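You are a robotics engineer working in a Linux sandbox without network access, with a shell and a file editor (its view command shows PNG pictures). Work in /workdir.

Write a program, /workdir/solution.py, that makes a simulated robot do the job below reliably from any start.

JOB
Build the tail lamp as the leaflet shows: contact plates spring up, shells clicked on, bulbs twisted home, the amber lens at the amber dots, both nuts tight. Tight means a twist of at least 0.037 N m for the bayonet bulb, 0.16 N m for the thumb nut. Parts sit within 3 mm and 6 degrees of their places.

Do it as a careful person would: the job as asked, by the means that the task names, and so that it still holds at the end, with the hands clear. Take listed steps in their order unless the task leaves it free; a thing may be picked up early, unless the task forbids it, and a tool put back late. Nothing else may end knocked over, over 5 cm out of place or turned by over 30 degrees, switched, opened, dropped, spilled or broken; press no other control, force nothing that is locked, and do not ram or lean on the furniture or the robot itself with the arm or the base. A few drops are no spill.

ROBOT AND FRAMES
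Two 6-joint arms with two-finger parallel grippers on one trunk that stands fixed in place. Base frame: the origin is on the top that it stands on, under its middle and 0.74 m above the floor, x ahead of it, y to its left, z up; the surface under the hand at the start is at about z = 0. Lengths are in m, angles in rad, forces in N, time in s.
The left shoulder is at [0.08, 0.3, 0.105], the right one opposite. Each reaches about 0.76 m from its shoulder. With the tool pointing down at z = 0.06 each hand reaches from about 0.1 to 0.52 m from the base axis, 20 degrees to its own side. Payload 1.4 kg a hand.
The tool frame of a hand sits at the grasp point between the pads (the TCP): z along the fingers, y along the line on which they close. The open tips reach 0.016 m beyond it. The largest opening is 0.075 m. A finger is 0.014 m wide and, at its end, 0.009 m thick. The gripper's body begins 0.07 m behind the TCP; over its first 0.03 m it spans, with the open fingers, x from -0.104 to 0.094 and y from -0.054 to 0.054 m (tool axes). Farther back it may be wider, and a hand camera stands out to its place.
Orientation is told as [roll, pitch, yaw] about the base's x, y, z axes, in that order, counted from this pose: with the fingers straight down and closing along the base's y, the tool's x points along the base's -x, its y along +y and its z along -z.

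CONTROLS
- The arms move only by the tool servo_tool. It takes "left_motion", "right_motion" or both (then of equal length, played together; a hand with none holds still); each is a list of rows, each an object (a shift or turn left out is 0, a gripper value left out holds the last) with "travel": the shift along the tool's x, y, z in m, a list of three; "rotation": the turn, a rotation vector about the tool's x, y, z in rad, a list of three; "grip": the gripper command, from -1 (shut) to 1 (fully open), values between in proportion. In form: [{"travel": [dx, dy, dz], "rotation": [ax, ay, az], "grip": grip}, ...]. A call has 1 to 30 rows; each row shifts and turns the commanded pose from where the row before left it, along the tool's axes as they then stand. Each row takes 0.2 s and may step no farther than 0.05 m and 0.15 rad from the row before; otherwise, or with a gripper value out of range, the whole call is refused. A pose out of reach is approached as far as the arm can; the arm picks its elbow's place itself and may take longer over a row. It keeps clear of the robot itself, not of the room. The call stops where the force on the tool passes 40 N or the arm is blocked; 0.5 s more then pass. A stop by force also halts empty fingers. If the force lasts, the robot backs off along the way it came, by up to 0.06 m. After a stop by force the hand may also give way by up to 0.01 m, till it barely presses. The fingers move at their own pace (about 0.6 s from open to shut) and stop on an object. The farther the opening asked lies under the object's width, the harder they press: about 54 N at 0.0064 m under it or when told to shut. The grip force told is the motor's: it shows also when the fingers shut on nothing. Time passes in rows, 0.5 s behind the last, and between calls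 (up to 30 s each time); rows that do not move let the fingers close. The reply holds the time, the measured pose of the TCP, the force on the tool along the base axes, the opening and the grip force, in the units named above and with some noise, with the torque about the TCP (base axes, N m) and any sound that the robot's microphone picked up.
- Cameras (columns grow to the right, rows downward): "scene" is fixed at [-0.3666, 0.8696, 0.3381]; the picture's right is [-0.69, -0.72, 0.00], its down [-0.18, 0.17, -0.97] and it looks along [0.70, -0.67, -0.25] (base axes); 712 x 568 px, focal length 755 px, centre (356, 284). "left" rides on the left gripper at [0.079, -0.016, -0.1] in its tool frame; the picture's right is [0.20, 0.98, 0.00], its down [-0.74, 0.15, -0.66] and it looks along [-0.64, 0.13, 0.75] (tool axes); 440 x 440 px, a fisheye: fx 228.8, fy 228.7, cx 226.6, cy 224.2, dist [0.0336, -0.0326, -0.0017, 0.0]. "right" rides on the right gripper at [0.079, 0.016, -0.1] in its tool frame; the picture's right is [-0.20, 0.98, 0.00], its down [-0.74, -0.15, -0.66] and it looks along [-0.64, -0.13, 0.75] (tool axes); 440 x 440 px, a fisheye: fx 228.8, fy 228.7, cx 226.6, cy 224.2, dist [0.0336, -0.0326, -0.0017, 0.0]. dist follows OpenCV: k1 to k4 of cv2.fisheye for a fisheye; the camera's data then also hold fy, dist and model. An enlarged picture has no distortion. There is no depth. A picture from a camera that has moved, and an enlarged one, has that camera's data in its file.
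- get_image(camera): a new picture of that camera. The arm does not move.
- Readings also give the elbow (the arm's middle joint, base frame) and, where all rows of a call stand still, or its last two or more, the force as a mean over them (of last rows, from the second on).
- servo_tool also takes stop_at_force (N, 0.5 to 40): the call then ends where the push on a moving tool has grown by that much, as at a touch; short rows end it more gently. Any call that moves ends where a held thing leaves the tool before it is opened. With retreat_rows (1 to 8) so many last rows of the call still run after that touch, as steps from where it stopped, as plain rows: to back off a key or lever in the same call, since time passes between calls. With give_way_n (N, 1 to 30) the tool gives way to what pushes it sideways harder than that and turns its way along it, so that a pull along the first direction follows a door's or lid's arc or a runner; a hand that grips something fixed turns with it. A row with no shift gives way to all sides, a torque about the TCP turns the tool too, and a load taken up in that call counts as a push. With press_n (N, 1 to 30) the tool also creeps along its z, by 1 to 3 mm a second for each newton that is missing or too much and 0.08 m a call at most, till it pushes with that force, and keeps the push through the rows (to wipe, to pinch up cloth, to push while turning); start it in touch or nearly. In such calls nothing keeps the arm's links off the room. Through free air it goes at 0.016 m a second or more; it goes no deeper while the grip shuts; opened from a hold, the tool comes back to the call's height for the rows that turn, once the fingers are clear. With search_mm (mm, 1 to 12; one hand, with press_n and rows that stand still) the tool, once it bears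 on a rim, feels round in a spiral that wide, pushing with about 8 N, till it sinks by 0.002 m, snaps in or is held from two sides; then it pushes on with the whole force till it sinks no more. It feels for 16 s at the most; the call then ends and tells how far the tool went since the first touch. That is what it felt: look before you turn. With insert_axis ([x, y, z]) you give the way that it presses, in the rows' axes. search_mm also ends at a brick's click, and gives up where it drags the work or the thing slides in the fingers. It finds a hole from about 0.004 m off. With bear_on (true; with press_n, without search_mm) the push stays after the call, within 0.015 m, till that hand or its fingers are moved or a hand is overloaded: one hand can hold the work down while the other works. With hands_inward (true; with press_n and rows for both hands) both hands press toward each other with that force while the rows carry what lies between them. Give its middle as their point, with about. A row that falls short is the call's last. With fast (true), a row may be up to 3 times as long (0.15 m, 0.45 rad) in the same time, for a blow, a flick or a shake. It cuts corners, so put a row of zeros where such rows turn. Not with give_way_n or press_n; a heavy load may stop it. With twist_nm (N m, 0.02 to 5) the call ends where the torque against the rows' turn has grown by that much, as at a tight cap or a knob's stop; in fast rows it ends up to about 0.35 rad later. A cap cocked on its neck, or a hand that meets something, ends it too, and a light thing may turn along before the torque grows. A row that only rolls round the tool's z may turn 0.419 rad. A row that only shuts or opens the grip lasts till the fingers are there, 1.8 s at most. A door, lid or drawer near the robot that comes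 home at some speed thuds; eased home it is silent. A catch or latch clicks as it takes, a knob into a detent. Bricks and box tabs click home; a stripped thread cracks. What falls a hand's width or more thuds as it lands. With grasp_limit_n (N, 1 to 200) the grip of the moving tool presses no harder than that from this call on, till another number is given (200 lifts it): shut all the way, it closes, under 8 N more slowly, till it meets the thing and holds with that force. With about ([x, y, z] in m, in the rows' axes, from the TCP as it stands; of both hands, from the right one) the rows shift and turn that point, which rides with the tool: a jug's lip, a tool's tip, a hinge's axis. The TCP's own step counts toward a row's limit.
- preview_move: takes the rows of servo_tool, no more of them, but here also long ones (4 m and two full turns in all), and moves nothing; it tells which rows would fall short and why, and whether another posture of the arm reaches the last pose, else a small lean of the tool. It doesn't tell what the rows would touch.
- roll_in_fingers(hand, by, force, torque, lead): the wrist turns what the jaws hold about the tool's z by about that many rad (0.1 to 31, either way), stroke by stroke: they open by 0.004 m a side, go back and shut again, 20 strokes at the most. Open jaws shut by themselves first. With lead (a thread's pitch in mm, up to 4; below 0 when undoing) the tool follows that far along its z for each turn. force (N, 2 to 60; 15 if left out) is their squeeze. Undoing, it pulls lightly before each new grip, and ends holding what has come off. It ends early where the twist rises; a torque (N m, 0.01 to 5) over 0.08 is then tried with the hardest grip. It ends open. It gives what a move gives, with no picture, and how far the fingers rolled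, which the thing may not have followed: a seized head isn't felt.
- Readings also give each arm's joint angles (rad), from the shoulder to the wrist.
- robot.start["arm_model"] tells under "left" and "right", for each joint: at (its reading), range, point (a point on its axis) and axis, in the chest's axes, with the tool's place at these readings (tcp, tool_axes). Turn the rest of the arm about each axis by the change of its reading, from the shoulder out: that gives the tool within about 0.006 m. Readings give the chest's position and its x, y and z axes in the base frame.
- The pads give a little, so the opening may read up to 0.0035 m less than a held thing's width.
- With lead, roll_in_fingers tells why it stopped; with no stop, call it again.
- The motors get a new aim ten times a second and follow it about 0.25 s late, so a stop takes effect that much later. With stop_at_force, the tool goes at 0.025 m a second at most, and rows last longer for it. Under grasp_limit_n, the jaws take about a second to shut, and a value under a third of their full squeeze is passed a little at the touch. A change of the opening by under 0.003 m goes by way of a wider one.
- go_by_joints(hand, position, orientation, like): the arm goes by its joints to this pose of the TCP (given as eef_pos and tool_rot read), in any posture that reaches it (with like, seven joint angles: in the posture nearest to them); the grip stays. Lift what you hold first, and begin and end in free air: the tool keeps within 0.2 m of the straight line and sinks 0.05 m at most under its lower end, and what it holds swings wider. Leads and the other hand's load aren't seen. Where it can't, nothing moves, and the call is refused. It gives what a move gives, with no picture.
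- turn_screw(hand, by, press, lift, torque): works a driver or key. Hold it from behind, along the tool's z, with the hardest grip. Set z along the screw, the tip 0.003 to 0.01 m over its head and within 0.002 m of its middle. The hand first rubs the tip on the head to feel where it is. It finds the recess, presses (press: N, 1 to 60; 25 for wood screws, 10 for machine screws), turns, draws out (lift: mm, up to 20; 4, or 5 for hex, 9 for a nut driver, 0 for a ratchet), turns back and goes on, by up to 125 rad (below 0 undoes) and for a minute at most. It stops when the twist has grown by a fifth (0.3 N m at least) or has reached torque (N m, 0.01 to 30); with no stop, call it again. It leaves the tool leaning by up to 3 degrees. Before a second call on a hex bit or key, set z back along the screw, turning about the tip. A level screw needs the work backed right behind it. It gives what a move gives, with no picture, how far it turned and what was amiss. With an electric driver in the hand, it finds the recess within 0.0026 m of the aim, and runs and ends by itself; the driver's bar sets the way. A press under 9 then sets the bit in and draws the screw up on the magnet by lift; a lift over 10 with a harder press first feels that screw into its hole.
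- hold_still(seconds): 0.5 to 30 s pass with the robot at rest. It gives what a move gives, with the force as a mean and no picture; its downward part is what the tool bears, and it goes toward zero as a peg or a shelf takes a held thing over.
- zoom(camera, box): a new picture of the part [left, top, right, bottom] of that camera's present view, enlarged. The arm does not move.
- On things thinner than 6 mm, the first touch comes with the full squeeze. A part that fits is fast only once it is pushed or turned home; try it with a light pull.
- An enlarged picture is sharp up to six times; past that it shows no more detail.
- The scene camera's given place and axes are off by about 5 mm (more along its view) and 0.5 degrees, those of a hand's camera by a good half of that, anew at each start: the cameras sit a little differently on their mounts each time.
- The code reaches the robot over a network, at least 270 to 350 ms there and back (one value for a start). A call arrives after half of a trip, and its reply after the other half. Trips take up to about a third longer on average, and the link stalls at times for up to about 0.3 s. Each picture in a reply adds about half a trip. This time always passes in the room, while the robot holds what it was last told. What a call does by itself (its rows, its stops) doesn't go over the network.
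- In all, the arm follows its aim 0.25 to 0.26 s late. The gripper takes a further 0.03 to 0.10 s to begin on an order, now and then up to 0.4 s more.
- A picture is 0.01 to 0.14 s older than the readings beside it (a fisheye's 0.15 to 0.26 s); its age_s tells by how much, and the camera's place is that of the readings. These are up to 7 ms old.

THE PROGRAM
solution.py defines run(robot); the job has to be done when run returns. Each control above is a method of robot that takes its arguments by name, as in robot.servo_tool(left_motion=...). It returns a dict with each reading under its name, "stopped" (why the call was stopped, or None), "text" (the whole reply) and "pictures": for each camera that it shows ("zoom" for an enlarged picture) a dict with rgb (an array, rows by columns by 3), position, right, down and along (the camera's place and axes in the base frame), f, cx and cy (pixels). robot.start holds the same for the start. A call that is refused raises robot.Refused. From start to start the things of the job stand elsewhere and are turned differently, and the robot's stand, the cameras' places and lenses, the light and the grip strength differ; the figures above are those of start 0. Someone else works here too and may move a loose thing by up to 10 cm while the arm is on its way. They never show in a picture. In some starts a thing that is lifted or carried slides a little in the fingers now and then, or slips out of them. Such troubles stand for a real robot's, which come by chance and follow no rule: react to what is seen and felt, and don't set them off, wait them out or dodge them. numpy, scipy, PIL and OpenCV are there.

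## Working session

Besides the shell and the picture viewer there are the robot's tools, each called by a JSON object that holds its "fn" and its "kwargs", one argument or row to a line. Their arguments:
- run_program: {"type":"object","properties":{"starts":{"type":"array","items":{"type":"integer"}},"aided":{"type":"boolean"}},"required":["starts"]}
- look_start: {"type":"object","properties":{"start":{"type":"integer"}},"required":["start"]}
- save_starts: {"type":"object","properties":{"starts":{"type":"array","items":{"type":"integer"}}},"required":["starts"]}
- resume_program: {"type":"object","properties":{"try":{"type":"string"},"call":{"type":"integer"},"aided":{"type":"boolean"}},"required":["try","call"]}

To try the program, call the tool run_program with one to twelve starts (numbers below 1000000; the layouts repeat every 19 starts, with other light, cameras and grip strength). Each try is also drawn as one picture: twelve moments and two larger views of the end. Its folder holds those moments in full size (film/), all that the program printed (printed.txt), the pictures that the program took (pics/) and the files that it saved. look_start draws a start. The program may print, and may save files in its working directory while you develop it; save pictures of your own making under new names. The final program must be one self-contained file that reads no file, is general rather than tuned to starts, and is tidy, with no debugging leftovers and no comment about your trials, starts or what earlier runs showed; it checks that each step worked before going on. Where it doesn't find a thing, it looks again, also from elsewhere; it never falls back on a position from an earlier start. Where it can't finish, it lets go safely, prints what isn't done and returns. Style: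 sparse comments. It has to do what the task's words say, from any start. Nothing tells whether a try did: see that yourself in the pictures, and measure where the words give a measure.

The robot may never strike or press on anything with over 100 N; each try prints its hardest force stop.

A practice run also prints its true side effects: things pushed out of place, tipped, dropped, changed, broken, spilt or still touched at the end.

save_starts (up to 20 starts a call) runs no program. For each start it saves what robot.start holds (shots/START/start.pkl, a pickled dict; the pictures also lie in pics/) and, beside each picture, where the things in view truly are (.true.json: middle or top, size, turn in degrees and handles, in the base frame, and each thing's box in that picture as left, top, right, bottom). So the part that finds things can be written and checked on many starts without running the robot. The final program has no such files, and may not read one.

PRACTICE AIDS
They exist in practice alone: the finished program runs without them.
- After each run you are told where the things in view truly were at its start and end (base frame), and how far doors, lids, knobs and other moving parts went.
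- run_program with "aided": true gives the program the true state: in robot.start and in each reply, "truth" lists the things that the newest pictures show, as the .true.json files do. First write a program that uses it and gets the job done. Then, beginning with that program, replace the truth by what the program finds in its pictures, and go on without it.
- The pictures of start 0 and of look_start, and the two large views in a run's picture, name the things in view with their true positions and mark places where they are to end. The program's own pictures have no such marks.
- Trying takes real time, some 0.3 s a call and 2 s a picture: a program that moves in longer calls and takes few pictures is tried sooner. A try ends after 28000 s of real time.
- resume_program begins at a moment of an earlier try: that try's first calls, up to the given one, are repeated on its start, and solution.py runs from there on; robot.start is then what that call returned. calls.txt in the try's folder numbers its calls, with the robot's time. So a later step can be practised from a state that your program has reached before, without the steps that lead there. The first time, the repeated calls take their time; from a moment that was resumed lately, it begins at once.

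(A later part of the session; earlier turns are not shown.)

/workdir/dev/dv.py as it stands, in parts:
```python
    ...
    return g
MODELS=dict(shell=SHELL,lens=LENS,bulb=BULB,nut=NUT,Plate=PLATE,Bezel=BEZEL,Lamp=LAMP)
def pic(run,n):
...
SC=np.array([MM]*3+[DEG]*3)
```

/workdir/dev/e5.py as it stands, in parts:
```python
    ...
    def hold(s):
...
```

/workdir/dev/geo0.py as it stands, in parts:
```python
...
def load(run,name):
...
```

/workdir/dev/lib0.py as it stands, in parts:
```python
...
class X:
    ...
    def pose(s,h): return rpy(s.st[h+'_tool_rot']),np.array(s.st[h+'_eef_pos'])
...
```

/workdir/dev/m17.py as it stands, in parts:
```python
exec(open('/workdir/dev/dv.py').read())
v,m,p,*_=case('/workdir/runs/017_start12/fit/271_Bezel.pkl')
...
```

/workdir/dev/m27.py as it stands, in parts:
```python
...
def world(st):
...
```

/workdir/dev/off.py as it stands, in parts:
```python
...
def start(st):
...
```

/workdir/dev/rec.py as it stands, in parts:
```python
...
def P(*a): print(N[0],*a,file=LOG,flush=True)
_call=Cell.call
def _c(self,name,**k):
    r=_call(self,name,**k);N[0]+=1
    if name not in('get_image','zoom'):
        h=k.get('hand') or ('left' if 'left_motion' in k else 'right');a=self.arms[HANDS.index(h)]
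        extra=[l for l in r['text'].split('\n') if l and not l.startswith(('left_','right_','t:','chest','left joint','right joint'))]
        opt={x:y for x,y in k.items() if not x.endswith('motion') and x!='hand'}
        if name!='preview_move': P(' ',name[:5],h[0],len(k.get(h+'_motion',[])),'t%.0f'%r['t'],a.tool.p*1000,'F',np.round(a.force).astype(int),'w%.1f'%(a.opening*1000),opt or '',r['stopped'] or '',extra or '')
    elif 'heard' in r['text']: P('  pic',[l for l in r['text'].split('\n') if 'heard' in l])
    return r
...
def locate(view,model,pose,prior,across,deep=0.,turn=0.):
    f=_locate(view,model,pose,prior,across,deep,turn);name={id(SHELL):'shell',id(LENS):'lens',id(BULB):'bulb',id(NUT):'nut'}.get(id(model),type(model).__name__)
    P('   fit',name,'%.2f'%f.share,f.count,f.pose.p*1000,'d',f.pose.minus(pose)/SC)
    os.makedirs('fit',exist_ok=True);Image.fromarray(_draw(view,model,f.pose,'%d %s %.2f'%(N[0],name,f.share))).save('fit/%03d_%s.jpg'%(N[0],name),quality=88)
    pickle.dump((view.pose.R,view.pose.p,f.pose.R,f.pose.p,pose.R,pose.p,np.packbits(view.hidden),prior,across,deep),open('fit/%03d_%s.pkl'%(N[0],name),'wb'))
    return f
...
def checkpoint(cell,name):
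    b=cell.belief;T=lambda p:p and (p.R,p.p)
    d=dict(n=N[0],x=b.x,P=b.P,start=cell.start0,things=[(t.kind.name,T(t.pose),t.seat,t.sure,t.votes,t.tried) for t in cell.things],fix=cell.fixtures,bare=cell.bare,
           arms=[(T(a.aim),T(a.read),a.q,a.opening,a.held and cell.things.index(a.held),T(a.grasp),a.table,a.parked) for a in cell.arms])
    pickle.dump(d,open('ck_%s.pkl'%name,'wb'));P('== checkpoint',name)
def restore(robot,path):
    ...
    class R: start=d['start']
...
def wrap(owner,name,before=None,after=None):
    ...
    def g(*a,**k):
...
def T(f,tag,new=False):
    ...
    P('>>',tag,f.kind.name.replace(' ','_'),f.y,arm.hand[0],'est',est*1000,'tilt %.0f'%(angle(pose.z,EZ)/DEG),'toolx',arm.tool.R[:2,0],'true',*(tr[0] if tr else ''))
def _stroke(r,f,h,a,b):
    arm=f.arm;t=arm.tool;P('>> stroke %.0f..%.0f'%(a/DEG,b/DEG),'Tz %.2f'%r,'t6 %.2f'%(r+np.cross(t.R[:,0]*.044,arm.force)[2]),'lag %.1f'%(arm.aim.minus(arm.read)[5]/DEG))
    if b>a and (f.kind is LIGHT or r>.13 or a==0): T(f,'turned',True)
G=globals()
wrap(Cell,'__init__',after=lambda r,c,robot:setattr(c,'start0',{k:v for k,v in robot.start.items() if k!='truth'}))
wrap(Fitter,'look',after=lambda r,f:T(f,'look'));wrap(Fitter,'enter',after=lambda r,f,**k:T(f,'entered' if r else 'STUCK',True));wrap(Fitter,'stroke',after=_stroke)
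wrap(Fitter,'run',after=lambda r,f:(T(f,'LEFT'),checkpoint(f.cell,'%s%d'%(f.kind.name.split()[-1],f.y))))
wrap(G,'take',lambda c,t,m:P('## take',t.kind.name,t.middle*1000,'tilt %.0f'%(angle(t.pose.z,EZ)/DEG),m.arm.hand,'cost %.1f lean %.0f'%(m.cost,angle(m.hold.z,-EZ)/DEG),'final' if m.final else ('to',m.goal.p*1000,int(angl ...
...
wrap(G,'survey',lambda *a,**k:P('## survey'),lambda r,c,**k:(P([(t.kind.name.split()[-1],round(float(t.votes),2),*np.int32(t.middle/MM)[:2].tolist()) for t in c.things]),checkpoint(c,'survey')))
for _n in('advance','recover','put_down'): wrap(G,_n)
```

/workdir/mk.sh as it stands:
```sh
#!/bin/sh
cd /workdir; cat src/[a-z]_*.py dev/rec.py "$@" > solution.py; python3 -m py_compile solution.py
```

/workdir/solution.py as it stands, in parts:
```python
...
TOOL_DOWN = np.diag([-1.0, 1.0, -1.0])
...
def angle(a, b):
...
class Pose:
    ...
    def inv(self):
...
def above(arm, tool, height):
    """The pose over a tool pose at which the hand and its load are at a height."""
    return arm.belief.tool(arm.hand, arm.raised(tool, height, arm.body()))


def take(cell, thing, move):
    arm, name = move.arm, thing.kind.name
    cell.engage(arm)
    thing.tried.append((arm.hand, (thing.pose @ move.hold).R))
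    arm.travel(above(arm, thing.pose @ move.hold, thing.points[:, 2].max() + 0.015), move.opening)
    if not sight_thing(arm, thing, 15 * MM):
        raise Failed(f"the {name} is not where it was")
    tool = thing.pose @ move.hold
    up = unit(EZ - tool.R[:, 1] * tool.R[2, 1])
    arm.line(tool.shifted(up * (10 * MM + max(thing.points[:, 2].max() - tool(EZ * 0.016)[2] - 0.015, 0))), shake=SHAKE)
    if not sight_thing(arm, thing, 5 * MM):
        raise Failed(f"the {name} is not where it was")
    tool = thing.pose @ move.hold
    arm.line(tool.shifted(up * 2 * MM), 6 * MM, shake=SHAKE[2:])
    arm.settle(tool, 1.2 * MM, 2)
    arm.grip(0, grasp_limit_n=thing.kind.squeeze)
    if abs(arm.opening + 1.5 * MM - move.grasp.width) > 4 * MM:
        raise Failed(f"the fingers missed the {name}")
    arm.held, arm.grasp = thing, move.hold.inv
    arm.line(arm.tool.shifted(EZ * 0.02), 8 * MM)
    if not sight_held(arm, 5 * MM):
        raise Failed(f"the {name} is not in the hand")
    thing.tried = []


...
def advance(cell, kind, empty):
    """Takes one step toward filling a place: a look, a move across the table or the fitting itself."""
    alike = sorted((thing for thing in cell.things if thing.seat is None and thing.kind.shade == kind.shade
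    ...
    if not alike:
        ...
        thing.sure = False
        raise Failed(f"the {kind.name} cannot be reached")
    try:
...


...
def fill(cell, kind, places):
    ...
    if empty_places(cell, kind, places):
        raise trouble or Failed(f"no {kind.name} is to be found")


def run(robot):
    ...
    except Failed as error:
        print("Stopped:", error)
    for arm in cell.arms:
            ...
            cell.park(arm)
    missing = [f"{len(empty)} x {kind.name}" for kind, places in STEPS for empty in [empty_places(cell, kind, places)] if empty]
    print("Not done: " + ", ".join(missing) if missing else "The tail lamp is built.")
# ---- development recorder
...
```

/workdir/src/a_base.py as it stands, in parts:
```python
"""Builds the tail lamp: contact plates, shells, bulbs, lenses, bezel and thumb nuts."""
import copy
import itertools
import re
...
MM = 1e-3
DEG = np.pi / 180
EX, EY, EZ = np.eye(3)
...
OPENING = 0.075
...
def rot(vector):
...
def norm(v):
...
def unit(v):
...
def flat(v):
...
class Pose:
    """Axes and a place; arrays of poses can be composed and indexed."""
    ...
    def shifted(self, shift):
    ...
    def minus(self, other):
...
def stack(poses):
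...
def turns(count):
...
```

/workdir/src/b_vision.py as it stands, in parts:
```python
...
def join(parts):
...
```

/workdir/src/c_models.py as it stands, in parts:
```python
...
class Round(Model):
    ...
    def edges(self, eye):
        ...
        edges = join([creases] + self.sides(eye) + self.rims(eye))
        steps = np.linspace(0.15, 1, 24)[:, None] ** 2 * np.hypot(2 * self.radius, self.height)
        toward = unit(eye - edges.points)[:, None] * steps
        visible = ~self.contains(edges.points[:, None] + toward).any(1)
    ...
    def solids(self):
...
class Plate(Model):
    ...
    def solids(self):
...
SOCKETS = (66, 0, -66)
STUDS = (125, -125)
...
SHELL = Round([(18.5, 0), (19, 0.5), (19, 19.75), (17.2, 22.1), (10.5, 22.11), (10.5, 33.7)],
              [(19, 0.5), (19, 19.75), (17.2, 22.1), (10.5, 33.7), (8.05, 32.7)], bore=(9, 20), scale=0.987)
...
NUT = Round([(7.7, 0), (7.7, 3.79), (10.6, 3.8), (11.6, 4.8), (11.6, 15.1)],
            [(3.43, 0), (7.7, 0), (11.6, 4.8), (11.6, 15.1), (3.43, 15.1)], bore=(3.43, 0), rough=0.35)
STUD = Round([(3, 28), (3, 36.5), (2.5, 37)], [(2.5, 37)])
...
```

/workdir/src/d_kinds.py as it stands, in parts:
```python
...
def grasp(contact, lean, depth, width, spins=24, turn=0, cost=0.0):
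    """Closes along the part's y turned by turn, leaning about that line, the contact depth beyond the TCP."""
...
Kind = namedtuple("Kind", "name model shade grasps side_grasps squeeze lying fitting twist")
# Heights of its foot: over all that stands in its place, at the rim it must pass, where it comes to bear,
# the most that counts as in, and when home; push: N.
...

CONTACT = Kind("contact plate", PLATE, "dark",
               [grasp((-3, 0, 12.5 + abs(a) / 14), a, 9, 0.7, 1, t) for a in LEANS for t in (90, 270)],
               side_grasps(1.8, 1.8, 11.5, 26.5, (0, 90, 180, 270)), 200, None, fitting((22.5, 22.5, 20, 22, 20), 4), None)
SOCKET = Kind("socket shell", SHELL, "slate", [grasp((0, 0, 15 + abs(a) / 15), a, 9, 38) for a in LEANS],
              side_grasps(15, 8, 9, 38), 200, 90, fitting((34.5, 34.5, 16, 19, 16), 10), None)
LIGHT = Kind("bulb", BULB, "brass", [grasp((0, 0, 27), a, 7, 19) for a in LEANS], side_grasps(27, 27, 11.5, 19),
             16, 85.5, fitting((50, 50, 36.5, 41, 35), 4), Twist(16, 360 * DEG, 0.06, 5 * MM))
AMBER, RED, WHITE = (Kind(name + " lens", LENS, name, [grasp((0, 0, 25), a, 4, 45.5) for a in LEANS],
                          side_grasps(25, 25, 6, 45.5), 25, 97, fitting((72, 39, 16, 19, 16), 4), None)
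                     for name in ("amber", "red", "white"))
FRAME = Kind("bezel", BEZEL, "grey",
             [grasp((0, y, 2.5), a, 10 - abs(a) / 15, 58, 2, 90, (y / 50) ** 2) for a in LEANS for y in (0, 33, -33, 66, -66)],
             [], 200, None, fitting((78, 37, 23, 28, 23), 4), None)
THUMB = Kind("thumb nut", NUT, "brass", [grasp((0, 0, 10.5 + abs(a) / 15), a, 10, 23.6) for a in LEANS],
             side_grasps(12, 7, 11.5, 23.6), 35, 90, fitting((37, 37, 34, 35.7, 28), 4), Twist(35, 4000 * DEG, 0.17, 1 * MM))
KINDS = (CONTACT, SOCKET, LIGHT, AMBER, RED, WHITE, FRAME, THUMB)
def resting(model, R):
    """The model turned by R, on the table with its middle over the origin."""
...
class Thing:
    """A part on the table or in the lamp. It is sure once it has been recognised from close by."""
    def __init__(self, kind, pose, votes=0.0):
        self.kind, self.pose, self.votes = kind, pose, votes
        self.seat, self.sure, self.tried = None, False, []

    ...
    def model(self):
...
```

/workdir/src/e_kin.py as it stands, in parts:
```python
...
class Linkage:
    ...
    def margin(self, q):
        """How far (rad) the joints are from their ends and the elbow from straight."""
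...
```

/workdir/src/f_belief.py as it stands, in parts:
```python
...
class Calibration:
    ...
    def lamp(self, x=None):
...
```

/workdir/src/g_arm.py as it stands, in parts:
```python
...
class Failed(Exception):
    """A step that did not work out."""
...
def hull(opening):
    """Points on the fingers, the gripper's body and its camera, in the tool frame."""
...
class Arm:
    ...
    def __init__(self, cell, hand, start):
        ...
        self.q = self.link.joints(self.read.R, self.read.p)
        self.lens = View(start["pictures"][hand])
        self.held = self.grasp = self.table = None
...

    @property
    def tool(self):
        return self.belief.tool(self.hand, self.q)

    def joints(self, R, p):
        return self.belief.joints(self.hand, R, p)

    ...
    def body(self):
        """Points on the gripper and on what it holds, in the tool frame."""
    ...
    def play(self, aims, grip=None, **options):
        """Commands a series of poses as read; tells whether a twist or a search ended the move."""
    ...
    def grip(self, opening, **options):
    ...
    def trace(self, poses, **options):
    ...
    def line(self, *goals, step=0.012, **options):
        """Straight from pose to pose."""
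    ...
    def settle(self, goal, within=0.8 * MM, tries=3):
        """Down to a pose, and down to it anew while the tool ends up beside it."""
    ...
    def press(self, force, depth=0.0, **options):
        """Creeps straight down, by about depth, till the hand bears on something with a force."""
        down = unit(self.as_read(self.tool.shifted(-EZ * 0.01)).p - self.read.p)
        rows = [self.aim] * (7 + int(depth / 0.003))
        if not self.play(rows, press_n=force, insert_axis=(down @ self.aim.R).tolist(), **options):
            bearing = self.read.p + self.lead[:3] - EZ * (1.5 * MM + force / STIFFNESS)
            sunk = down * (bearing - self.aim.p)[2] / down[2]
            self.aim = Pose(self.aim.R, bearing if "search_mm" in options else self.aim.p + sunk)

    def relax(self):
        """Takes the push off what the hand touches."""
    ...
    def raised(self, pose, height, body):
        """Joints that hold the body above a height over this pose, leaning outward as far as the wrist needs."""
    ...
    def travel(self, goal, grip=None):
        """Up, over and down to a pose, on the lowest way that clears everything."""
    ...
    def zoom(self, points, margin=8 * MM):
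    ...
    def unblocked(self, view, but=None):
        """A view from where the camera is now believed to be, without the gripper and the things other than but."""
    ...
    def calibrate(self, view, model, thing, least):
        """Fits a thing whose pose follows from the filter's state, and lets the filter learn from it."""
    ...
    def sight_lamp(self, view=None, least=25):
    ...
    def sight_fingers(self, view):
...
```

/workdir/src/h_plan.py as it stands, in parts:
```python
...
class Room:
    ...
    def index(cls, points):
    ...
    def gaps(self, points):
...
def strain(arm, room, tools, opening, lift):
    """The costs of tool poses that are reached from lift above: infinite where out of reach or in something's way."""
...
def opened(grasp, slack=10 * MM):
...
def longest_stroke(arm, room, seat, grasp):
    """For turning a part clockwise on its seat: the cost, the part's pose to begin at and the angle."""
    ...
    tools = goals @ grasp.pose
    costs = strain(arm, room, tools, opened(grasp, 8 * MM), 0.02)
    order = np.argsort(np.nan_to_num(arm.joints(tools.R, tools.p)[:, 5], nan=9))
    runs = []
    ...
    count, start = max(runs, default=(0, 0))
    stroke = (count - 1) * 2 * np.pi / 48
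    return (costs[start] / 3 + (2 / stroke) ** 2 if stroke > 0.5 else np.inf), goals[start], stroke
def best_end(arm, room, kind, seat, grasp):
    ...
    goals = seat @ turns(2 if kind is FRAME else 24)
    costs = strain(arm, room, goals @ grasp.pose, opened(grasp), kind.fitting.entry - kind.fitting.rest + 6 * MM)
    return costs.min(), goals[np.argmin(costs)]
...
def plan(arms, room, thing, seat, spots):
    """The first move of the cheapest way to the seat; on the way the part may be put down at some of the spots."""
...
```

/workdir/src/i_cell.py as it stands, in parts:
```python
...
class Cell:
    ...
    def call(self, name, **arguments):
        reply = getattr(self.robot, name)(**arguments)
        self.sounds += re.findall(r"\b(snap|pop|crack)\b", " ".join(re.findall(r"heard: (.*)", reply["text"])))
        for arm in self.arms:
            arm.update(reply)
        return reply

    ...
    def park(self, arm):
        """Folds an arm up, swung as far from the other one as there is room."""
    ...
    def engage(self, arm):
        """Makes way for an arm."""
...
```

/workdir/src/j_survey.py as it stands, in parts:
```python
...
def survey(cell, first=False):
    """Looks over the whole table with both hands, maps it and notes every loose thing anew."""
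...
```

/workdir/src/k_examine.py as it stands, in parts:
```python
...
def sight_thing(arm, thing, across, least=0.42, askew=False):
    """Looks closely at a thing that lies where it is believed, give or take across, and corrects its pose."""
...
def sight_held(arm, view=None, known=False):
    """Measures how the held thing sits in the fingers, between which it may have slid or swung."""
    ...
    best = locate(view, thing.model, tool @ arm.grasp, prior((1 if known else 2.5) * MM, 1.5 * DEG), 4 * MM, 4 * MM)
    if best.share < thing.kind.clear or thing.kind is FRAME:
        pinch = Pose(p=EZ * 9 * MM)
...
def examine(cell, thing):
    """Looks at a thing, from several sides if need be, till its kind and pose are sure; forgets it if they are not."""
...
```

```bash
cd /workdir && sed -i 's/if best.share < thing.kind.clear or/if best.share < 0.6 or/' src/k_examine.py && python3 - <<'E'
p='/workdir/src/c_models.py';s=open(p).read()
s=s.replace("        steps = np.linspace(0.15, 1, 24)","        reach = np.linspace(0.15, 1, 24)").replace("[:, None] * steps","[:, None] * reach")
open(p,'w').write(s)

p='/workdir/src/d_kinds.py';s=open(p).read()
a=s.index("# Heights of its foot");b=s.index("CONTACT = Kind")
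s=s[:a]+'''# Heights of its foot: where to look on the way down, at the rim it must pass, where it comes to bear,
# the most that is surely in, and when home; push: N.
Fitting = namedtuple("Fitting", "halts rim bears inside rest push")
# least and most: how far it may take to turn home; torque: what counts as tight; pitch: m a turn.
Twist = namedtuple("Twist", "least most torque pitch")


def fitting(halts, heights, push):
    return Fitting(np.array(halts) * MM, *np.array(heights) * MM, push)


'''+s[b:]
s=s.replace("fitting((22.5, 22.5, 20, 22, 20), 4)","fitting([36], (22.5, 20, 20.5, 20), 4)")
s=s.replace("fitting((34.5, 34.5, 16, 19, 16), 10)","fitting([48], (34.5, 16, 19, 16), 10)")
s=s.replace("16, 85.5, fitting((50, 50, 36.5, 41, 35), 4), Twist(16, 360 * DEG, 0.06, 5 * MM))","16, 85.5, fitting([63], (50, 36.5, 38.5, 34.5), 4), Twist(70 * DEG, 330 * DEG, 0.07, 8 * MM))")
s=s.replace("fitting((72, 39, 16, 19, 16), 4)","fitting([80], (39, 16, 18.5, 16), 4)")
s=s.replace("2, 90, (y / 50) ** 2)","2, 90, (y / 18) ** 2)")
s=s.replace("fitting((78, 37, 23, 28, 23), 4)","fitting([88, 66, 54], (37, 23, 25.5, 23), 4)")
s=s.replace("35, 90, fitting((37, 37, 34, 35.7, 28), 4), Twist(35, 4000 * DEG, 0.17, 1 * MM))","35, 90, fitting([56], (37, 34, 33.5, 28), 4),\n             Twist(1000 * DEG, 4000 * DEG, 0.2, 1 * MM))")
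open(p,'w').write(s)

p='/workdir/src/h_plan.py';s=open(p).read()
s=s.replace("costs = strain(arm, room, tools, opened(grasp, 8 * MM), 0.02)\n    order","costs = strain(arm, room, tools, opened(grasp, 16 * MM), 0.02)\n    order")
s=s.replace("kind.fitting.entry - kind.fitting.rest + 6 * MM)","kind.fitting.halts[0] - kind.fitting.rest - 4 * MM)")
s=s.replace("stroke = (count - 1) * 2 * np.pi / 48","stroke = min(count - 1, 26) * 2 * np.pi / 48")
open(p,'w').write(s)
E
cat > src/l_handle.py <<'E'


# ---------------------------------------------------------------- handling parts

def above(arm, tool, height):
    """The pose over a tool pose at which the hand and its load are at a height."""
    return arm.belief.tool(arm.hand, arm.raised(tool, height, arm.body()))


def holds(arm, width):
    return arm.held is not None and abs(arm.opening + 1.5 * MM - width) < 4 * MM


def take(cell, thing, move):
    arm, name = move.arm, thing.kind.name
    cell.engage(arm)
    thing.tried.append((arm.hand, (thing.pose @ move.hold).R))
    arm.travel(above(arm, thing.pose @ move.hold, thing.top + 0.015), move.opening)
    if not sight_thing(arm, thing, 15 * MM):
        raise Failed(f"the {name} is not where it was")
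    tool = thing.pose @ move.hold
    up = unit(EZ - tool.R[:, 1] * tool.R[2, 1])
    arm.line(tool.shifted(up * (10 * MM + max(thing.top - tool(EZ * 0.016)[2] - 0.015, 0))), step=8 * MM)
    if not sight_thing(arm, thing, 5 * MM):
        raise Failed(f"the {name} is not where it was")
    tool = thing.pose @ move.hold
    arm.line(tool.shifted(up * 5 * MM), tool, step=5 * MM)
    if norm(tool.minus(arm.tool)[:3]) > 1.5 * MM:
        arm.line(tool)
    arm.grip(0, grasp_limit_n=thing.kind.squeeze)
    arm.held, arm.grasp = thing, move.hold.inv
    if holds(arm, move.grasp.width):
        arm.line(arm.tool.shifted(EZ * 0.022), step=6 * MM)
        if sight_held(arm) and norm((arm.grasp @ move.hold).p) < 9 * MM:
            thing.tried = []
            return
        arm.line(tool.shifted(EZ * 2 * MM), step=6 * MM, free=False)
    arm.held, thing.pose = None, tool @ move.hold.inv
    raise Failed(f"the fingers missed the {name}")


def let_go(arm, thing):
    """Opens the hand a little and lifts it clear of a thing."""
    arm.held = None
    arm.grip(min(arm.opening + 14 * MM, OPENING))
    arm.line(above(arm, arm.tool, thing.top + 0.012), step=8 * MM)


def put_down(arm, goal):
    thing = arm.held
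    arm.travel(goal.shifted(EZ * 0.02) @ arm.grasp.inv)
    sight_held(arm, known=True)
    arm.line(goal.shifted(EZ * 6 * MM) @ arm.grasp.inv, step=5 * MM)
    arm.press(3, 9 * MM)
    arm.relax()
    thing.pose, thing.sure = arm.tool @ arm.grasp, False
    let_go(arm, thing)


def free_place(cell, arm):
    """Where the held thing is most easily put down as it is held, if anywhere."""
    thing, room = arm.held, cell.room(arm.held)
    spots = cell.spots(room, thing)
    if len(spots):
        goals = stack([Pose(p=spot) for spot in spots])[:, None] @ turns(12) @ resting(thing.model, thing.pose.R)
        costs = strain(arm, room, goals @ arm.grasp.inv, arm.opening + 14 * MM, 0.02) + 5 * norm(goals.p - thing.pose.p)
        if np.isfinite(costs.min()):
            return goals[np.unravel_index(np.argmin(costs), costs.shape)]
    return None


def recover(cell, thing, move, origin):
    """After a mishap: leaves the hand empty and clear, and the thing to be looked at anew."""
    arm, thing.sure = move.arm, False
    for back in (False, True):
        if holds(arm, move.grasp.width) and (thing.kind is not CONTACT or sight_held(arm)):
            thing.pose = arm.tool @ arm.grasp
            with contextlib.suppress(Failed):
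                return put_down(arm, origin if back else free_place(cell, arm) or origin)
    if arm.held:
        thing.pose = Pose(p=flat(arm.tool(arm.grasp.p))) if thing.kind is not FRAME else arm.tool @ arm.grasp
        if holds(arm, move.grasp.width) and thing.kind is not CONTACT:
            arm.press(3, 0.06)
    let_go(arm, thing)
E
cat > src/m_fit.py <<'E'


# ---------------------------------------------------------------- fitting a part into the lamp

class Fitter:
    """Sets the part in a hand into its place at y along the lamp."""

    def __init__(self, move, y):
        self.move, self.arm, self.cell, self.y = move, move.arm, move.arm.cell, y
        self.thing, self.kind, self.fitting = self.arm.held, self.arm.held.kind, self.arm.held.kind.fitting
        self.spin = Pose(self.cell.belief.lamp().R.T @ move.goal.R)

    def place(self, height, state=None):
        return self.cell.belief.lamp(state) @ Pose(p=[0, self.y * MM, height])

    def tool(self, height, turn=0.0):
        """The tool's pose with the part's foot at a height over its place, turned clockwise."""
        return self.place(height) @ self.spin @ Pose(rot(-EZ * turn)) @ self.arm.grasp.inv

    @property
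    def height(self):
        return self.arm.tool(self.arm.grasp.p)[2]

    @property
    def snapped(self):
        return self.cell.sounds[-1:] == ["snap"]

    def look(self):
        """Measures the lamp and the held part; a bulb's shell or a nut's stud is taken from the same close view."""
        arm = self.arm
        view = arm.look()
        arm.sight_lamp(view)
        points = (arm.tool @ arm.grasp)(np.vstack(self.thing.model.solids()))
        if self.kind.twist:
            mark, height, kind, y = (SHELL, SOCKET.fitting.rest, SOCKET, self.y) if self.kind is LIGHT else (STUD, 0, FRAME, 0)
            view = arm.zoom(np.vstack([points, self.place(height)(np.vstack(mark.solids()))]), 5 * MM)
            under = next((thing for thing in self.cell.things if thing.kind is kind and thing.seat == y), None)
            arm.calibrate(arm.unblocked(view, under), mark, lambda state: self.place(height, state), 20)
        elif self.kind is not FRAME:
            view = arm.zoom(points, 9 * MM)
        if not sight_held(arm, view, known=True):
            raise Failed(f"the {self.kind.name} is not to be seen in the hand")

    def approach(self):
        """Down to just over the rim; the bezel hides the jig, so that is first looked at from beside it."""
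        arm, halts = self.arm, self.fitting.halts
        arm.travel(above(arm, self.tool(halts[0] - 0.01).shifted(-EX * 0.09 * (self.kind is FRAME)), halts[0]))
        self.look()
        if halts[0] > self.fitting.rim + 0.025:
            arm.line(above(arm, self.tool(halts[0] - 4 * MM), 0))
        for height in halts[1:]:
            arm.line(self.tool(height), step=3 * MM)
            self.look()

    def enter(self, search):
        """From over the rim down till it bears, feeling round if it may be stuck; tells whether it is in."""
        arm, fitting = self.arm, self.fitting
        arm.line(self.tool(fitting.rim + 7 * MM), step=4 * MM)
        self.look()
        arm.settle(self.tool(fitting.rim + 2.5 * MM))
        self.cell.sounds.clear()
        arm.press(fitting.push, fitting.rim - fitting.bears + 3 * MM)
        if self.kind is SOCKET:
            if not self.snapped:
                arm.press(fitting.push, 0.04, search_mm=search)
            if not self.snapped and self.height < fitting.inside:
                arm.press(22)
            return self.snapped
        if self.height < fitting.inside and self.kind is not THUMB:
            return True
        return arm.press(8, 0.04, search_mm=search) and self.height < fitting.inside + 2.5 * MM

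    def turn(self, level, start, end, sink=0.0, **options):
        """Turns the hand about the part, sinking on the way; tells at which angle a twist stopped it, if one did."""
        angles = np.linspace(start, end, int(abs(end - start) / 0.135) + 2)
        tools = [self.tool(height, turn) for height, turn in zip(np.linspace(level, level - sink, len(angles)), angles)]
        if self.arm.trace(tools[1:], **options):
            return angles[np.argmax([np.trace(tool.R @ self.arm.tool.R.T) for tool in tools])]
        return None

    def tighten(self):
        """Turns the part stroke by stroke till a fresh grip meets the twist at once; tells whether it did."""
        arm, twist, fitting = self.arm, self.kind.twist, self.fitting
        reach = longest_stroke(arm, self.cell.room(self.thing), self.place(fitting.rest), self.move.grasp)[2]
        reach = np.clip(reach, 0.6, twist.least + 50 * DEG)
        arm.relax()
        first, turned = self.height, 0.0

        def level(angle):
            return first - min(twist.pitch * angle / (2 * np.pi), fitting.bears - fitting.rest)
        for _ in range(int(twist.most / reach) + 4):
            sink = level(turned) - level(turned + reach) + 0.7 * MM
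            stop = self.turn(level(turned), 0, reach, sink, free=False, twist_nm=twist.torque)
            if stop is not None and stop < 30 * DEG and turned > twist.least:
                return True
            turned += reach if stop is None else stop
            arm.relax() if stop is not None else None
            arm.grip(self.move.grasp.width + 9 * MM)
            arm.grasp = self.move.hold.inv
            self.turn(level(turned), reach if stop is None else stop, 0)
            arm.grip(0, grasp_limit_n=self.kind.squeeze)
            if not holds(arm, self.move.grasp.width):
                raise Failed(f"the {self.kind.name} has come off")
        return False

    def sits_well(self):
        """Looks at a part that has been let go; only one that is plainly seen amiss is not believed to be in."""
        seat = self.thing.pose
        self.arm.sight_lamp()
        if not sight_thing(self.arm, self.thing, 5 * MM, askew=True):
            return True
        error = self.thing.pose.minus(seat)
        return norm(error[:2]) < 3.5 * MM and error[2] < 4.5 * MM and norm(error[3:5]) < 5 * DEG

    def run(self):
        arm, thing, kind = self.arm, self.thing, self.kind
        self.approach()
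        for search in (3, 4, 5, None):
            if search is None:
                raise Failed(f"the {kind.name} does not go into its place")
            if self.enter(search):
                break
            arm.relax()
        thing.pose = self.place(self.fitting.rest) @ self.spin
        try:
            thing.firm = not kind.twist or self.tighten()
            for force in (10, 20):
                if kind is LIGHT and self.cell.sounds[-1:] == ["pop"]:
                    arm.press(force)
            arm.relax()
        finally:
            let_go(arm, thing)
        if self.snapped if kind is SOCKET else kind.twist or self.sits_well():
            thing.seat, thing.pose = self.y, self.place(self.fitting.rest) @ self.spin
E
cat > src/n_job.py <<'E'


# ---------------------------------------------------------------- the job

STEPS = ((CONTACT, SOCKETS), (SOCKET, SOCKETS), (LIGHT, SOCKETS), (AMBER, SOCKETS[:1]), (RED, SOCKETS[1:2]),
         (WHITE, SOCKETS[2:]), (FRAME, (0,)), (THUMB, STUDS))


def empty_places(cell, kind, places):
    return [y for y in places if not any(thing.kind is kind and thing.seat == y for thing in cell.things)]


def advance(cell, kind, empty):
    """Takes one step toward filling a place: a look, a move across the table or the fitting itself."""
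    alike = sorted((thing for thing in cell.things if thing.seat is None and thing.kind.shade == kind.shade
                    and (thing.kind is kind or not thing.sure)), key=lambda thing: (thing.kind is not kind, -thing.votes))
    if not alike:
        return survey(cell)
    loose = [thing for thing in alike[:len(empty)] if thing.kind is alike[0].kind and thing.votes > 0.5 * alike[0].votes]
    y = max(empty, key=lambda y: norm(cell.seat(kind, y).p - np.mean([thing.middle for thing in loose], 0)))
    thing = min(loose, key=lambda thing: norm(thing.middle - cell.seat(kind, y).p) - 0.1 * thing.sure)
    for other, place in itertools.product(loose, empty):
        if norm(flat(other.middle - cell.seat(kind, place).p)) < 0.03:
            thing, y = other, place
    if not thing.sure:
        return examine(cell, thing)
    lowest = thing.points[:, 2].min()
    origin = thing.pose = thing.pose.shifted(-EZ * lowest * (lowest < 4 * MM))
    room = cell.room(thing)
    move = plan(cell.arms, room, thing, cell.seat(kind, y), cell.spots(room, thing))
    if np.isinf(move.cost):
        thing.sure = False
        raise Failed(f"the {kind.name} cannot be reached")
    try:
        take(cell, thing, move)
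        if move.final:
            Fitter(move, y).run()
        else:
            put_down(move.arm, move.goal)
    except Failed:
        recover(cell, thing, move, origin)
        raise


def fill(cell, kind, places):
    trouble = None
    for _ in range(15 * len(places)):
        if not empty_places(cell, kind, places):
            return
        try:
            advance(cell, kind, empty_places(cell, kind, places))
        except Failed as error:
            trouble = error
    if empty_places(cell, kind, places):
        raise trouble or Failed(f"no {kind.name} is to be found")


def run(robot):
    cell = Cell(robot)
    try:
        for arm in cell.arms:
            arm.sight_fingers(arm.view(robot.start["pictures"][arm.hand]))
        survey(cell, first=True)
        for kind, places in STEPS:
            fill(cell, kind, places)
    except Failed as error:
        print("Stopped:", error)
    for arm in cell.arms:
        if not arm.parked:
            with contextlib.suppress(Failed):
                cell.park(arm)
    undone = [f"{len(empty)} x {kind.name}" for kind, places in STEPS for empty in [empty_places(cell, kind, places)] if empty]
    undone += [f"a {thing.kind.name} may not be tight" for thing in cell.things if thing.seat is not None and not thing.firm]
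    print("Not done: " + ", ".join(undone) if undone else "The tail lamp is built.")
E
python3 - <<'E'
p='/workdir/src/a_base.py';s=open(p).read()
s=s.replace("import copy\n","import contextlib\nimport copy\n");open(p,'w').write(s)
p='/workdir/src/d_kinds.py';s=open(p).read()
s=s.replace("self.seat, self.sure, self.tried = None, False, []","self.seat, self.sure, self.firm, self.tried = None, False, True, []")
s=s.replace('''    @property
    def upright''','''    @property
    def top(self):
        return self.points[:, 2].max()

    @property
    def upright''')
open(p,'w').write(s)
p='/workdir/src/g_arm.py';s=open(p).read()
s=s.replace('''        """Creeps straight down, by about depth, till the hand bears on something with a force."""''','''        """Creeps straight down, by about depth, till the hand bears on something; tells whether a search found a hold."""''')
s=s.replace('''        if not self.play(rows, press_n=force, insert_axis=(down @ self.aim.R).tolist(), **options):
''','''        found = self.play(rows, press_n=force, insert_axis=(down @ self.aim.R).tolist(), **options)
        if not found:
''').replace('''else self.aim.p + sunk)
''','''else self.aim.p + sunk)
        return found
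''')
open(p,'w').write(s)
p='/workdir/src/i_cell.py';s=open(p).read()
s=s.replace('''        reply = getattr(self.robot, name)(**arguments)
''','''        try:
            reply = getattr(self.robot, name)(**arguments)
        except self.robot.Refused as refusal:
            raise Failed(f"a call was refused: {refusal}") from refusal
''')
open(p,'w').write(s)
E
ls /tmp/map*; python3 dev/m27.py 0 1 2 3 4 5 6 7 8 9 > /tmp/p1.txt 2>&1 & python3 dev/m27.py 10 11 12 13 14 15 16 17 18 > /tmp/p2.txt 2>&1; wait; cat /tmp/p1.txt /tmp/p2.txt
```

```text
/tmp/map19.pkl
/tmp/map20.pkl
/tmp/map21.pkl
/tmp/map22.pkl
/tmp/map23.pkl
/tmp/map24.pkl
/tmp/map25.pkl
/tmp/map26.pkl
/tmp/map27.pkl
/tmp/map28.pkl
0 [360 100] 27s co:l0 co:l10 co:l0 so:l10 so:l0 so:l10 bu:l0 bu:r0>l0 bu:l0 am:l20 re:l20 wh:l10 be:r30 th:l0 th:r0(10)
1 [360 150] 21s co:l10 co:l0 co:l0 so:l0 so:l0 so:l0 bu:l0 bu:l0 bu:r0(5)>l0 am:l10 re:l10 wh:l10 be:r30 th:l0 th:l0
2 [ 360 -300] 17s co:r0 co:r10 co:r30 so:r0 so:r0 so:r10 bu:r0 bu:r0 bu:r0 am:r10 re:r43 wh:r43 be:r30 th:r0 th:r0
3 [260 150] 17s co:l0 co:l0 co:l0 so:l0 so:l0 so:l0 bu:l0 bu:l0 bu:r0 am:l10 re:l0 wh:l0 be:r20 th:l0 th:l0
4 [310 250] 22s co:l0 co:l10 co:l0 so:l10 so:l0 so:l0 bu:l0 bu:l0 bu:l0 am:l0 re:l20 wh:l20 be:l30 th:l0 th:l0
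5 [360 100] 24s co:l10 co:l20 co:l0 so:l0 so:l0 so:l10 bu:l0 bu:l0 bu:r0>l0 am:l0 re:l30 wh:l10 be:r30 th:l0 th:r0(10)
6 [310 200] 20s co:l20 co:l0 co:l0 so:l0 so:l0 so:l0 bu:l0 bu:l0 bu:l0 am:l20 re:l0 wh:l0 be:l30 th:l0 th:l0
7 [ 310 -250] 21s co:l30 co:r0 co:r0 so:r0 so:r0 so:r20 bu:r0 bu:r0 bu:r0 am:r0 re:r30 wh:r37 be:r10 th:r0 th:r0
8 [360   0] 23s co:l0 co:l0 co:l10 so:l0 so:l10 so:l20 bu:l0 bu:r0 bu:r0 am:l10 re:l10 wh:l20 be:r10 th:r0(10)>l0(6) th:r0(5)
9 [ 360 -100] 14s co:r10 co:l10 co:r30 so:r10 so:l20 so:l30 bu:r0 bu:r0 bu? am:l10 re:l30 wh:l43 be:r0 th:r0(5) th:r0
10 [360  50] 26s co:l0(inf) co:l0 co:l10 so:l0 so:l0 so:l10 bu:l0 bu:l0 bu:r0 am:l10 re:l20 wh:l30 be:r20 th:l0 th:r0(5)
11 [ 360 -300] 21s co:r0 co:r0 co:r0 so:r0 so:r10 so:r0 bu:r0 bu:r0 bu:r0 am:r20 re:l10(5)>r20 wh:r37 be:r20 th:r0 th:r0
12 [ 360 -200] 16s co:r0 co:r10 co:r30 so:r10 so:r30 so:r43 bu:r0 bu:r0 bu:r0 am:r20 re:l43 wh:r20 be:r10 th:r0 th:r0
13 [ 360 -300] 16s co:r0 co:r0 co:r0 so:r0 so:r0 so:r10 bu:r0 bu:r0 bu:r0 am:r10 re:r30 wh:r37 be:r20 th:r0 th:r0
14 [ 360 -200] 19s co:r0 co:r0 co:r0 so:r0 so:r20 so:r30 bu:r0 bu:r0 bu? am:r20 re:l43 wh:r37 be:r10 th:r0 th:r0
15 [360  50] 23s co:l0 co:l0 co:l0 so:l0 so:l10 so:l10 bu:l0 bu:r0>l0 bu:r0 am:l10 re:l10 wh:l10 be:r20 th:l0 th:r0(5)
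16 [360 150] 22s co:l0 co:l10 co:l0 so:l0 so:l0 so:l10 bu:l0 bu:l0 bu:l0 am:l0 re:l20 wh:l10 be:r30 th:l0(inf) th:r0(6)>l0
17 [310 200] 26s co:l30 co:l0 co:l0 so:l0 so:l0 so:l0 bu:l0 bu:l30(6)>l0 bu:r0>l0 am:l0 re:l20 wh:l0 be:l30 th:l0 th:r0(6)>l0
18 [ 360 -200] 20s co:r0 co:r10 co:r30 so:r10 so:r0 so:r43 bu:r0 bu:r0 bu:r0 am:r20 re:l43 wh:r30 be:r10 th:r0 th:r0
```

```bash
cd /workdir && grep -l "Refused" dev/*.py | head -3; grep -h "Refused" dev/*.py | head -2; cat > dev/m35.py <<'E'
src=open('/workdir/dev/m27.py').read().split("if __name__")[0];exec(src)
for st in map(int,sys.argv[1:]):
    cell=world(st);cell.things=[]
    for kind,ys in ((AMBER,SOCKETS),(FRAME,[0])):
        for y in ys: t=Thing(kind,cell.seat(kind,y));t.seat=y;cell.things.append(t)
    room=cell.room()
    for y in STUDS:
        for arm in cell.arms:
            seat=cell.seat(THUMB,y);g=THUMB.grasps[0];tools=seat@turns(48)[::-1]@g.pose
            q=arm.joints(tools.R,tools.p+EZ*.008);m=arm.link.margin(q);o=np.argsort(np.nan_to_num(q[:,5],nan=9))
            if m.max()<0: continue
            gap=np.array([room.gaps(tools[i](hull(.0236)[hull(.0236)[:,2]<.01])).min() for i in o])
            print(st,y,arm.hand[0],'r%.0f'%(norm(flat(seat.p-arm.link.base))/MM),'stroke %.0f'%(longest_stroke(arm,room,seat,g)[2]/DEG),''.join('.' if a<0 else ('m' if a<2*DEG else 'g' if b<.004 else 'G' if b<.008 else 'o') for a,b in zip(m[o],gap) ), 'max margin %.0f'%(m.max()/DEG))
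E
python3 dev/m35.py 0 8 10 16 9 17 12 2 3
```

```text
dev/lib0.py
        except s.r.Refused as e: s.P('refused',name,b,e);return
0 125 l r309 stroke 75 ........oooooooooGGGggGGGGggggggggggggggg....... max margin 28
0 -125 l r442 stroke 52 .......mggGGGGGGGGGGGGoooooooooooooooGGG........ max margin 16
0 -125 r r407 stroke 38 .......mGGGGGgggggggggGGGGGGGGGGGGoooooo........ max margin 20
8 125 l r347 stroke 52 .......ooooooooGGggGooGggggggggggggggggg........ max margin 26
8 -125 r r347 stroke 52 ........GGGgggggggggggGGGGooGGGGGoooooooo....... max margin 26
10 125 l r325 stroke 60 .......oooooooooGGGGGGGGGGGGgggggggggGGG........ max margin 27
10 -125 l r480 stroke 0 ........gggggm.....................moGGgm....... max margin 9
10 -125 r r375 stroke 52 .......GgggggggggggggggggGGoGggGGGoooooo........ max margin 23
16 125 l r301 stroke 75 .......moooooooooooGGggGooGgggggggggggggg....... max margin 28
16 -125 l r407 stroke 105 ........ggggGGGGooGGGGGoooooooooooooooGGm....... max margin 20
16 -125 r r442 stroke 30 ........oGGGGgggggggggggGGGGooGGGGGooooom....... max margin 16
9 125 l r407 stroke 38 ........ooooooGGGGGGGGGGGGgggggggggGGGGGm....... max margin 20
9 125 r r442 stroke 52 ........GGGoooooooooooooooGGGGGGGGGGGGggm....... max margin 16
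9 -125 r r309 stroke 75 .......gggggggggggggggGGoGggGGGooooooooo........ max margin 28
17 125 l r251 stroke 90 .......oooooooooooooGGGGGGGGGGGgggggggggm....... max margin 28
17 -125 l r336 stroke 105 .......mgggggggGGGGggGGoooooooooooooooGGm....... max margin 26
17 -125 r r451 stroke 22 ........GGGggggggggmm......mmGGGggGGoooo........ max margin 15
12 125 l r480 stroke 22 ........ooooGm.....................mggGGm....... max margin 9
12 125 r r375 stroke 120 .......GGGoooooooooooooGGGggGGGGgggggggg........ max margin 23
12 -125 r r301 stroke 90 .......mggggggggGGGGGGGGGGGGooooooooooooo....... max margin 28
2 125 r r325 stroke 105 ........oooooooooooooooGGggGooGgggggggggg....... max margin 27
2 -125 r r325 stroke 105 .......gggggggGGGGooGGGGGooooooooooooooo........ max margin 27
3 125 l r202 stroke 82 .......ooooooooooooGgggGGoGggGgggggggggggm...... max margin 28
3 -125 l r340 stroke 105 .......gggGGGGoGGGGGGoooooooooooooooGGGG........ max margin 26
3 -125 r r382 stroke 22 .......GGGGGGggggggggggggGGGGoGGGGGGoooo........ max margin 23
```

```bash
cd /workdir && sed -i 's/costs = strain(arm, room, tools, opened(grasp, 16 \* MM), 0.02)/costs = strain(arm, room, tools, opened(grasp, 0), 0.016)/' src/h_plan.py && python3 dev/m35.py 0 10 17 12 3 | cut -c1-40
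python3 - <<'E'
p='/workdir/dev/rec.py';s=open(p).read()
a=s.index("def _stroke(");b=s.index("G=globals()")
s=s[:a]+'''def _turn(r,f,h,a,b,*x,**k):
    arm=f.arm
    if b>a:
        P('>> stroke %.0f'%(b/DEG),'stop',None if r is None else round(r/DEG),'Tz %.2f'%arm.torque[2],'off',(arm.tool(arm.grasp.p)-f.place(h).p)*1000)
        f.n=getattr(f,'n',0)+1
        if r is not None or f.n%4==1: T(f,'turned',True)
'''+s[b:]
s=s.replace("wrap(Fitter,'enter',after=lambda r,f,**k:T(f,'entered' if r else 'STUCK',True));wrap(Fitter,'stroke',after=_stroke)","wrap(Fitter,'enter',after=lambda r,f,*a:T(f,'entered' if r else 'STUCK',True));wrap(Fitter,'turn',after=_turn);wrap(Fitter,'sits_well',after=lambda r,f:P('>> sits',r,f.thing.pose.minus(f.place(f.fitting.rest)@f.spin)/SC))")
s=s.replace("T(f,'LEFT')","T(f,'LEFT',True)").replace("id(NUT):'nut'","id(NUT):'nut',id(STUD):'stud'")
s=s.replace("opt={x:y for x,y in k.items() if not x.endswith('motion') and x!='hand'}","opt={x:y for x,y in k.items() if not x.endswith('motion') and x not in('hand','insert_axis')};extra=[l for l in extra if not l.startswith(('stopped','stops so far'))]")
s=s.replace("P(' ',name[:5],h[0],len(k.get(h+'_motion',[])),'t%.0f'%r['t'],a.tool.p*1000,","P(' ',h[0],len(k.get(h+'_motion',[])),'t%.0f'%r['t'],a.tool.p*1000,")
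s=s.replace("for _n in('advance','recover','put_down'): wrap(G,_n)","for _n in('advance','put_down'): wrap(G,_n)\nwrap(G,'recover',lambda *a:P('## recover'))\nwrap(Arm,'settle',after=lambda r,a,g,*x,**k:P('   settled',a.tool.minus(g)/SC,'lead',a.lead/SC))\nSTART=int(os.getcwd().split('start')[-1]) if 'start' in os.getcwd() else -1\nP('cwd',os.getcwd())")
s=s.replace("def _c(self,name,**k):\n","def _c(self,name,**k):\n    CPU[0]=time.process_time()\n").replace("N=[0];","N=[0];CPU=[0];")
s=s.replace("P('== checkpoint',name)","P('== checkpoint',name,'cpu %.0f'%CPU[0])")
open(p,'w').write(s)
p='/workdir/dev/dv.py';s=open(p).read()
s=s.replace("nut=NUT,","nut=NUT,stud=STUD,");open(p,'w').write(s)
E
head -3 runs/023_start6/printed.txt; grep -n "getcwd" dev/*.py | head -3
```

```text
0 125 l r309 stroke 82 ........ooooooooo
0 -125 l r442 stroke 82 .......mggGGGGGG
0 -125 r r407 stroke 128 .......mGGGGGgg
10 125 l r325 stroke 150 .......oooooooo
10 -125 l r480 stroke 7 ........gggggm..
10 -125 r r375 stroke 60 .......Gggggggg
17 125 l r251 stroke 172 .......oooooooo
17 -125 l r336 stroke 135 .......mgggggg
17 -125 r r451 stroke 38 ........GGGgggg
12 125 l r480 stroke 22 ........ooooGm..
12 125 r r375 stroke 135 .......GGGooooo
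12 -125 r r301 stroke 180 .......mgggggg
3 125 l r202 stroke 90 .......oooooooooo
3 -125 l r340 stroke 195 .......gggGGGGo
3 -125 r r382 stroke 105 .......GGGGGGgg
Stopped: the right hand did not get where it was sent
Not done: 2 x thumb nut
dev/rec.py:87:START=int(os.getcwd().split('start')[-1]) if 'start' in os.getcwd() else -1
dev/rec.py:88:P('cwd',os.getcwd())
```

```bash
cd /workdir && sed -i '/^START=int/d;/^P(.cwd/d' dev/rec.py && cat >> dev/rec.py <<'E'
def which(robot):
    if not os.path.exists('/tmp/cams.pkl'): return -1
    return int(np.argmin(norm(pickle.load(open('/tmp/cams.pkl','rb'))-robot.start['pictures']['scene']['position'])))
E
python3 - <<'E'
import pickle,numpy as np
c=np.array([pickle.load(open(f'/workdir/shots/{n}/start.pkl','rb'))['pictures']['scene']['position'] for n in range(19)]);pickle.dump(c,open('/tmp/cams.pkl','wb'))
d=np.linalg.norm(c[:,None]-c,axis=2)+np.eye(19);print(d.min())
E
cat > dev/x26.py <<'E'
def sweep_test(cell,y,shift):
    g=THUMB.grasps[0];room=cell.room();seat=cell.seat(THUMB,y)
    arm,(cost,goal,reach)=min(((a,longest_stroke(a,room,seat,g)) for a in cell.arms),key=lambda t:t[1][0]);cell.engage(arm)
    goal=goal.shifted(cell.belief.lamp().R[:,1]*-np.sign(y)*shift*MM);T_=lambda a:goal@Pose(rot(-EZ*a))@g.pose
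    arm.travel(above(arm,T_(reach/2),.06),.0326);arm.sight_lamp();arm.line(T_(reach/2).shifted(EZ*.015));arm.sight_lamp();arm.line(T_(reach/2),step=4*MM)
    for k in (1,-1):
        a=reach/2
        while True:
            b=a+k*18*DEG;t=T_(b)
            if arm.link.margin(arm.joints(t.R,t.p))<2*DEG: break
            arm.trace([T_(x) for x in np.linspace(a,b,4)[1:]],free=False);a=b;e=arm.tool.minus(t)/SC
            P('>> sweep y%d shift%d flare-to-lens %.0f'%(y,shift,angle(-flat(t.R[:,0]),-np.sign(y)*cell.belief.lamp().R[:,1])/DEG),e[:3])
            if norm(e[:3])>4: break
        arm.trace([T_(x) for x in np.linspace(a,reach/2,20)[1:]])
    arm.line(above(arm,arm.tool,.06));return arm
def lens_test(cell,arm,y):
    lamp=cell.belief.lamp();R=lamp.R@TOOL_DOWN
    if R[0,0]>0: R=rot(EZ*np.pi)@R
    for d in (0,10,17,23,28):
        t=Pose(R,lamp([0,(y+np.sign(y)*d)*MM,.101]))
        if arm.link.margin(arm.joints(t.R,t.p))<0: P('>> lens test out of reach');break
        if d==0: arm.travel(t,0.);arm.sight_lamp()
        arm.line(t);arm.press(2,.03);P('>> lens top d',d,'tip',(lamp.inv(arm.tool(EZ*.016))-[0,y*MM,0])*1000);arm.line(t)
_tighten=Fitter.tighten
def tighten(f):
    r=_tighten(f);P('>> tight',r)
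    if f.kind is THUMB and ST in(6,13,12) and len(empty_places(f.cell,THUMB,STUDS))==1:
        arm=f.arm;h=f.height
        for sq,tq in ((25,None),(35,None),(200,.35),(200,.5),(200,None)):
            arm.relax();arm.grip(.033);now=f.turn.__self__ and None
            angles=np.linspace(0,2,30);a=angles[np.argmax([np.trace(f.tool(h,x).R@arm.tool.R.T) for x in angles])]
            f.turn(h,a+.01,0);arm.grip(0,grasp_limit_n=sq);P('>> escalate',sq,tq);f.n=0;f.turn(h,0,.6,free=False,**({'twist_nm':tq} if tq else {}))
    return r
Fitter.tighten=tighten
def run(robot):
    global ST
    cell=Cell(robot);ST=which(robot);P('start',ST)
    for arm in cell.arms: arm.sight_fingers(arm.view(robot.start["pictures"][arm.hand]))
    survey(cell,first=True)
    try:
        if ST in (3,6,7,12,13,9):
            if ST in(3,12,13): FRAME.fitting.halts.resize(8,refcheck=False) if 0 else None
            for kind,places in STEPS[3:7]: fill(cell,kind,places)
            if ST in(3,7,12):
                try:
                    y=125*(-1 if ST==3 else 1);sweep_test(cell,y,0);arm=sweep_test(cell,y,6);lens_test(cell,arm,66*np.sign(y))
                except Failed as e: P('test failed',e)
            fill(cell,*STEPS[7])
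        else:
            for kind,places in STEPS[:3]: fill(cell,kind,places)
    except Failed as e: P('STOPPED',e)
_approach=Fitter.approach
def approach(f):
    if f.kind is FRAME: f.fitting=f.fitting._replace(halts=np.array([88,78,72,66,60,55,50])*MM)
    _approach(f)
Fitter.approach=approach
def _cap(cell,kind,places,f=fill):
    n=0
    while empty_places(cell,kind,places):
        n+=1
        if n>5*len(places)+4 or N[0]>620: raise Failed('budget '+kind.name)
        try: advance(cell,kind,empty_places(cell,kind,places))
        except Failed: pass
fill=_cap
E
sed -i '/halts.resize/d; s/;now=f.turn.__self__ and None//' dev/x26.py; ./mk.sh dev/x26.py && python3 -m pyflakes solution.py 2>/dev/null | head
```

```text
0.04237452064625631
```

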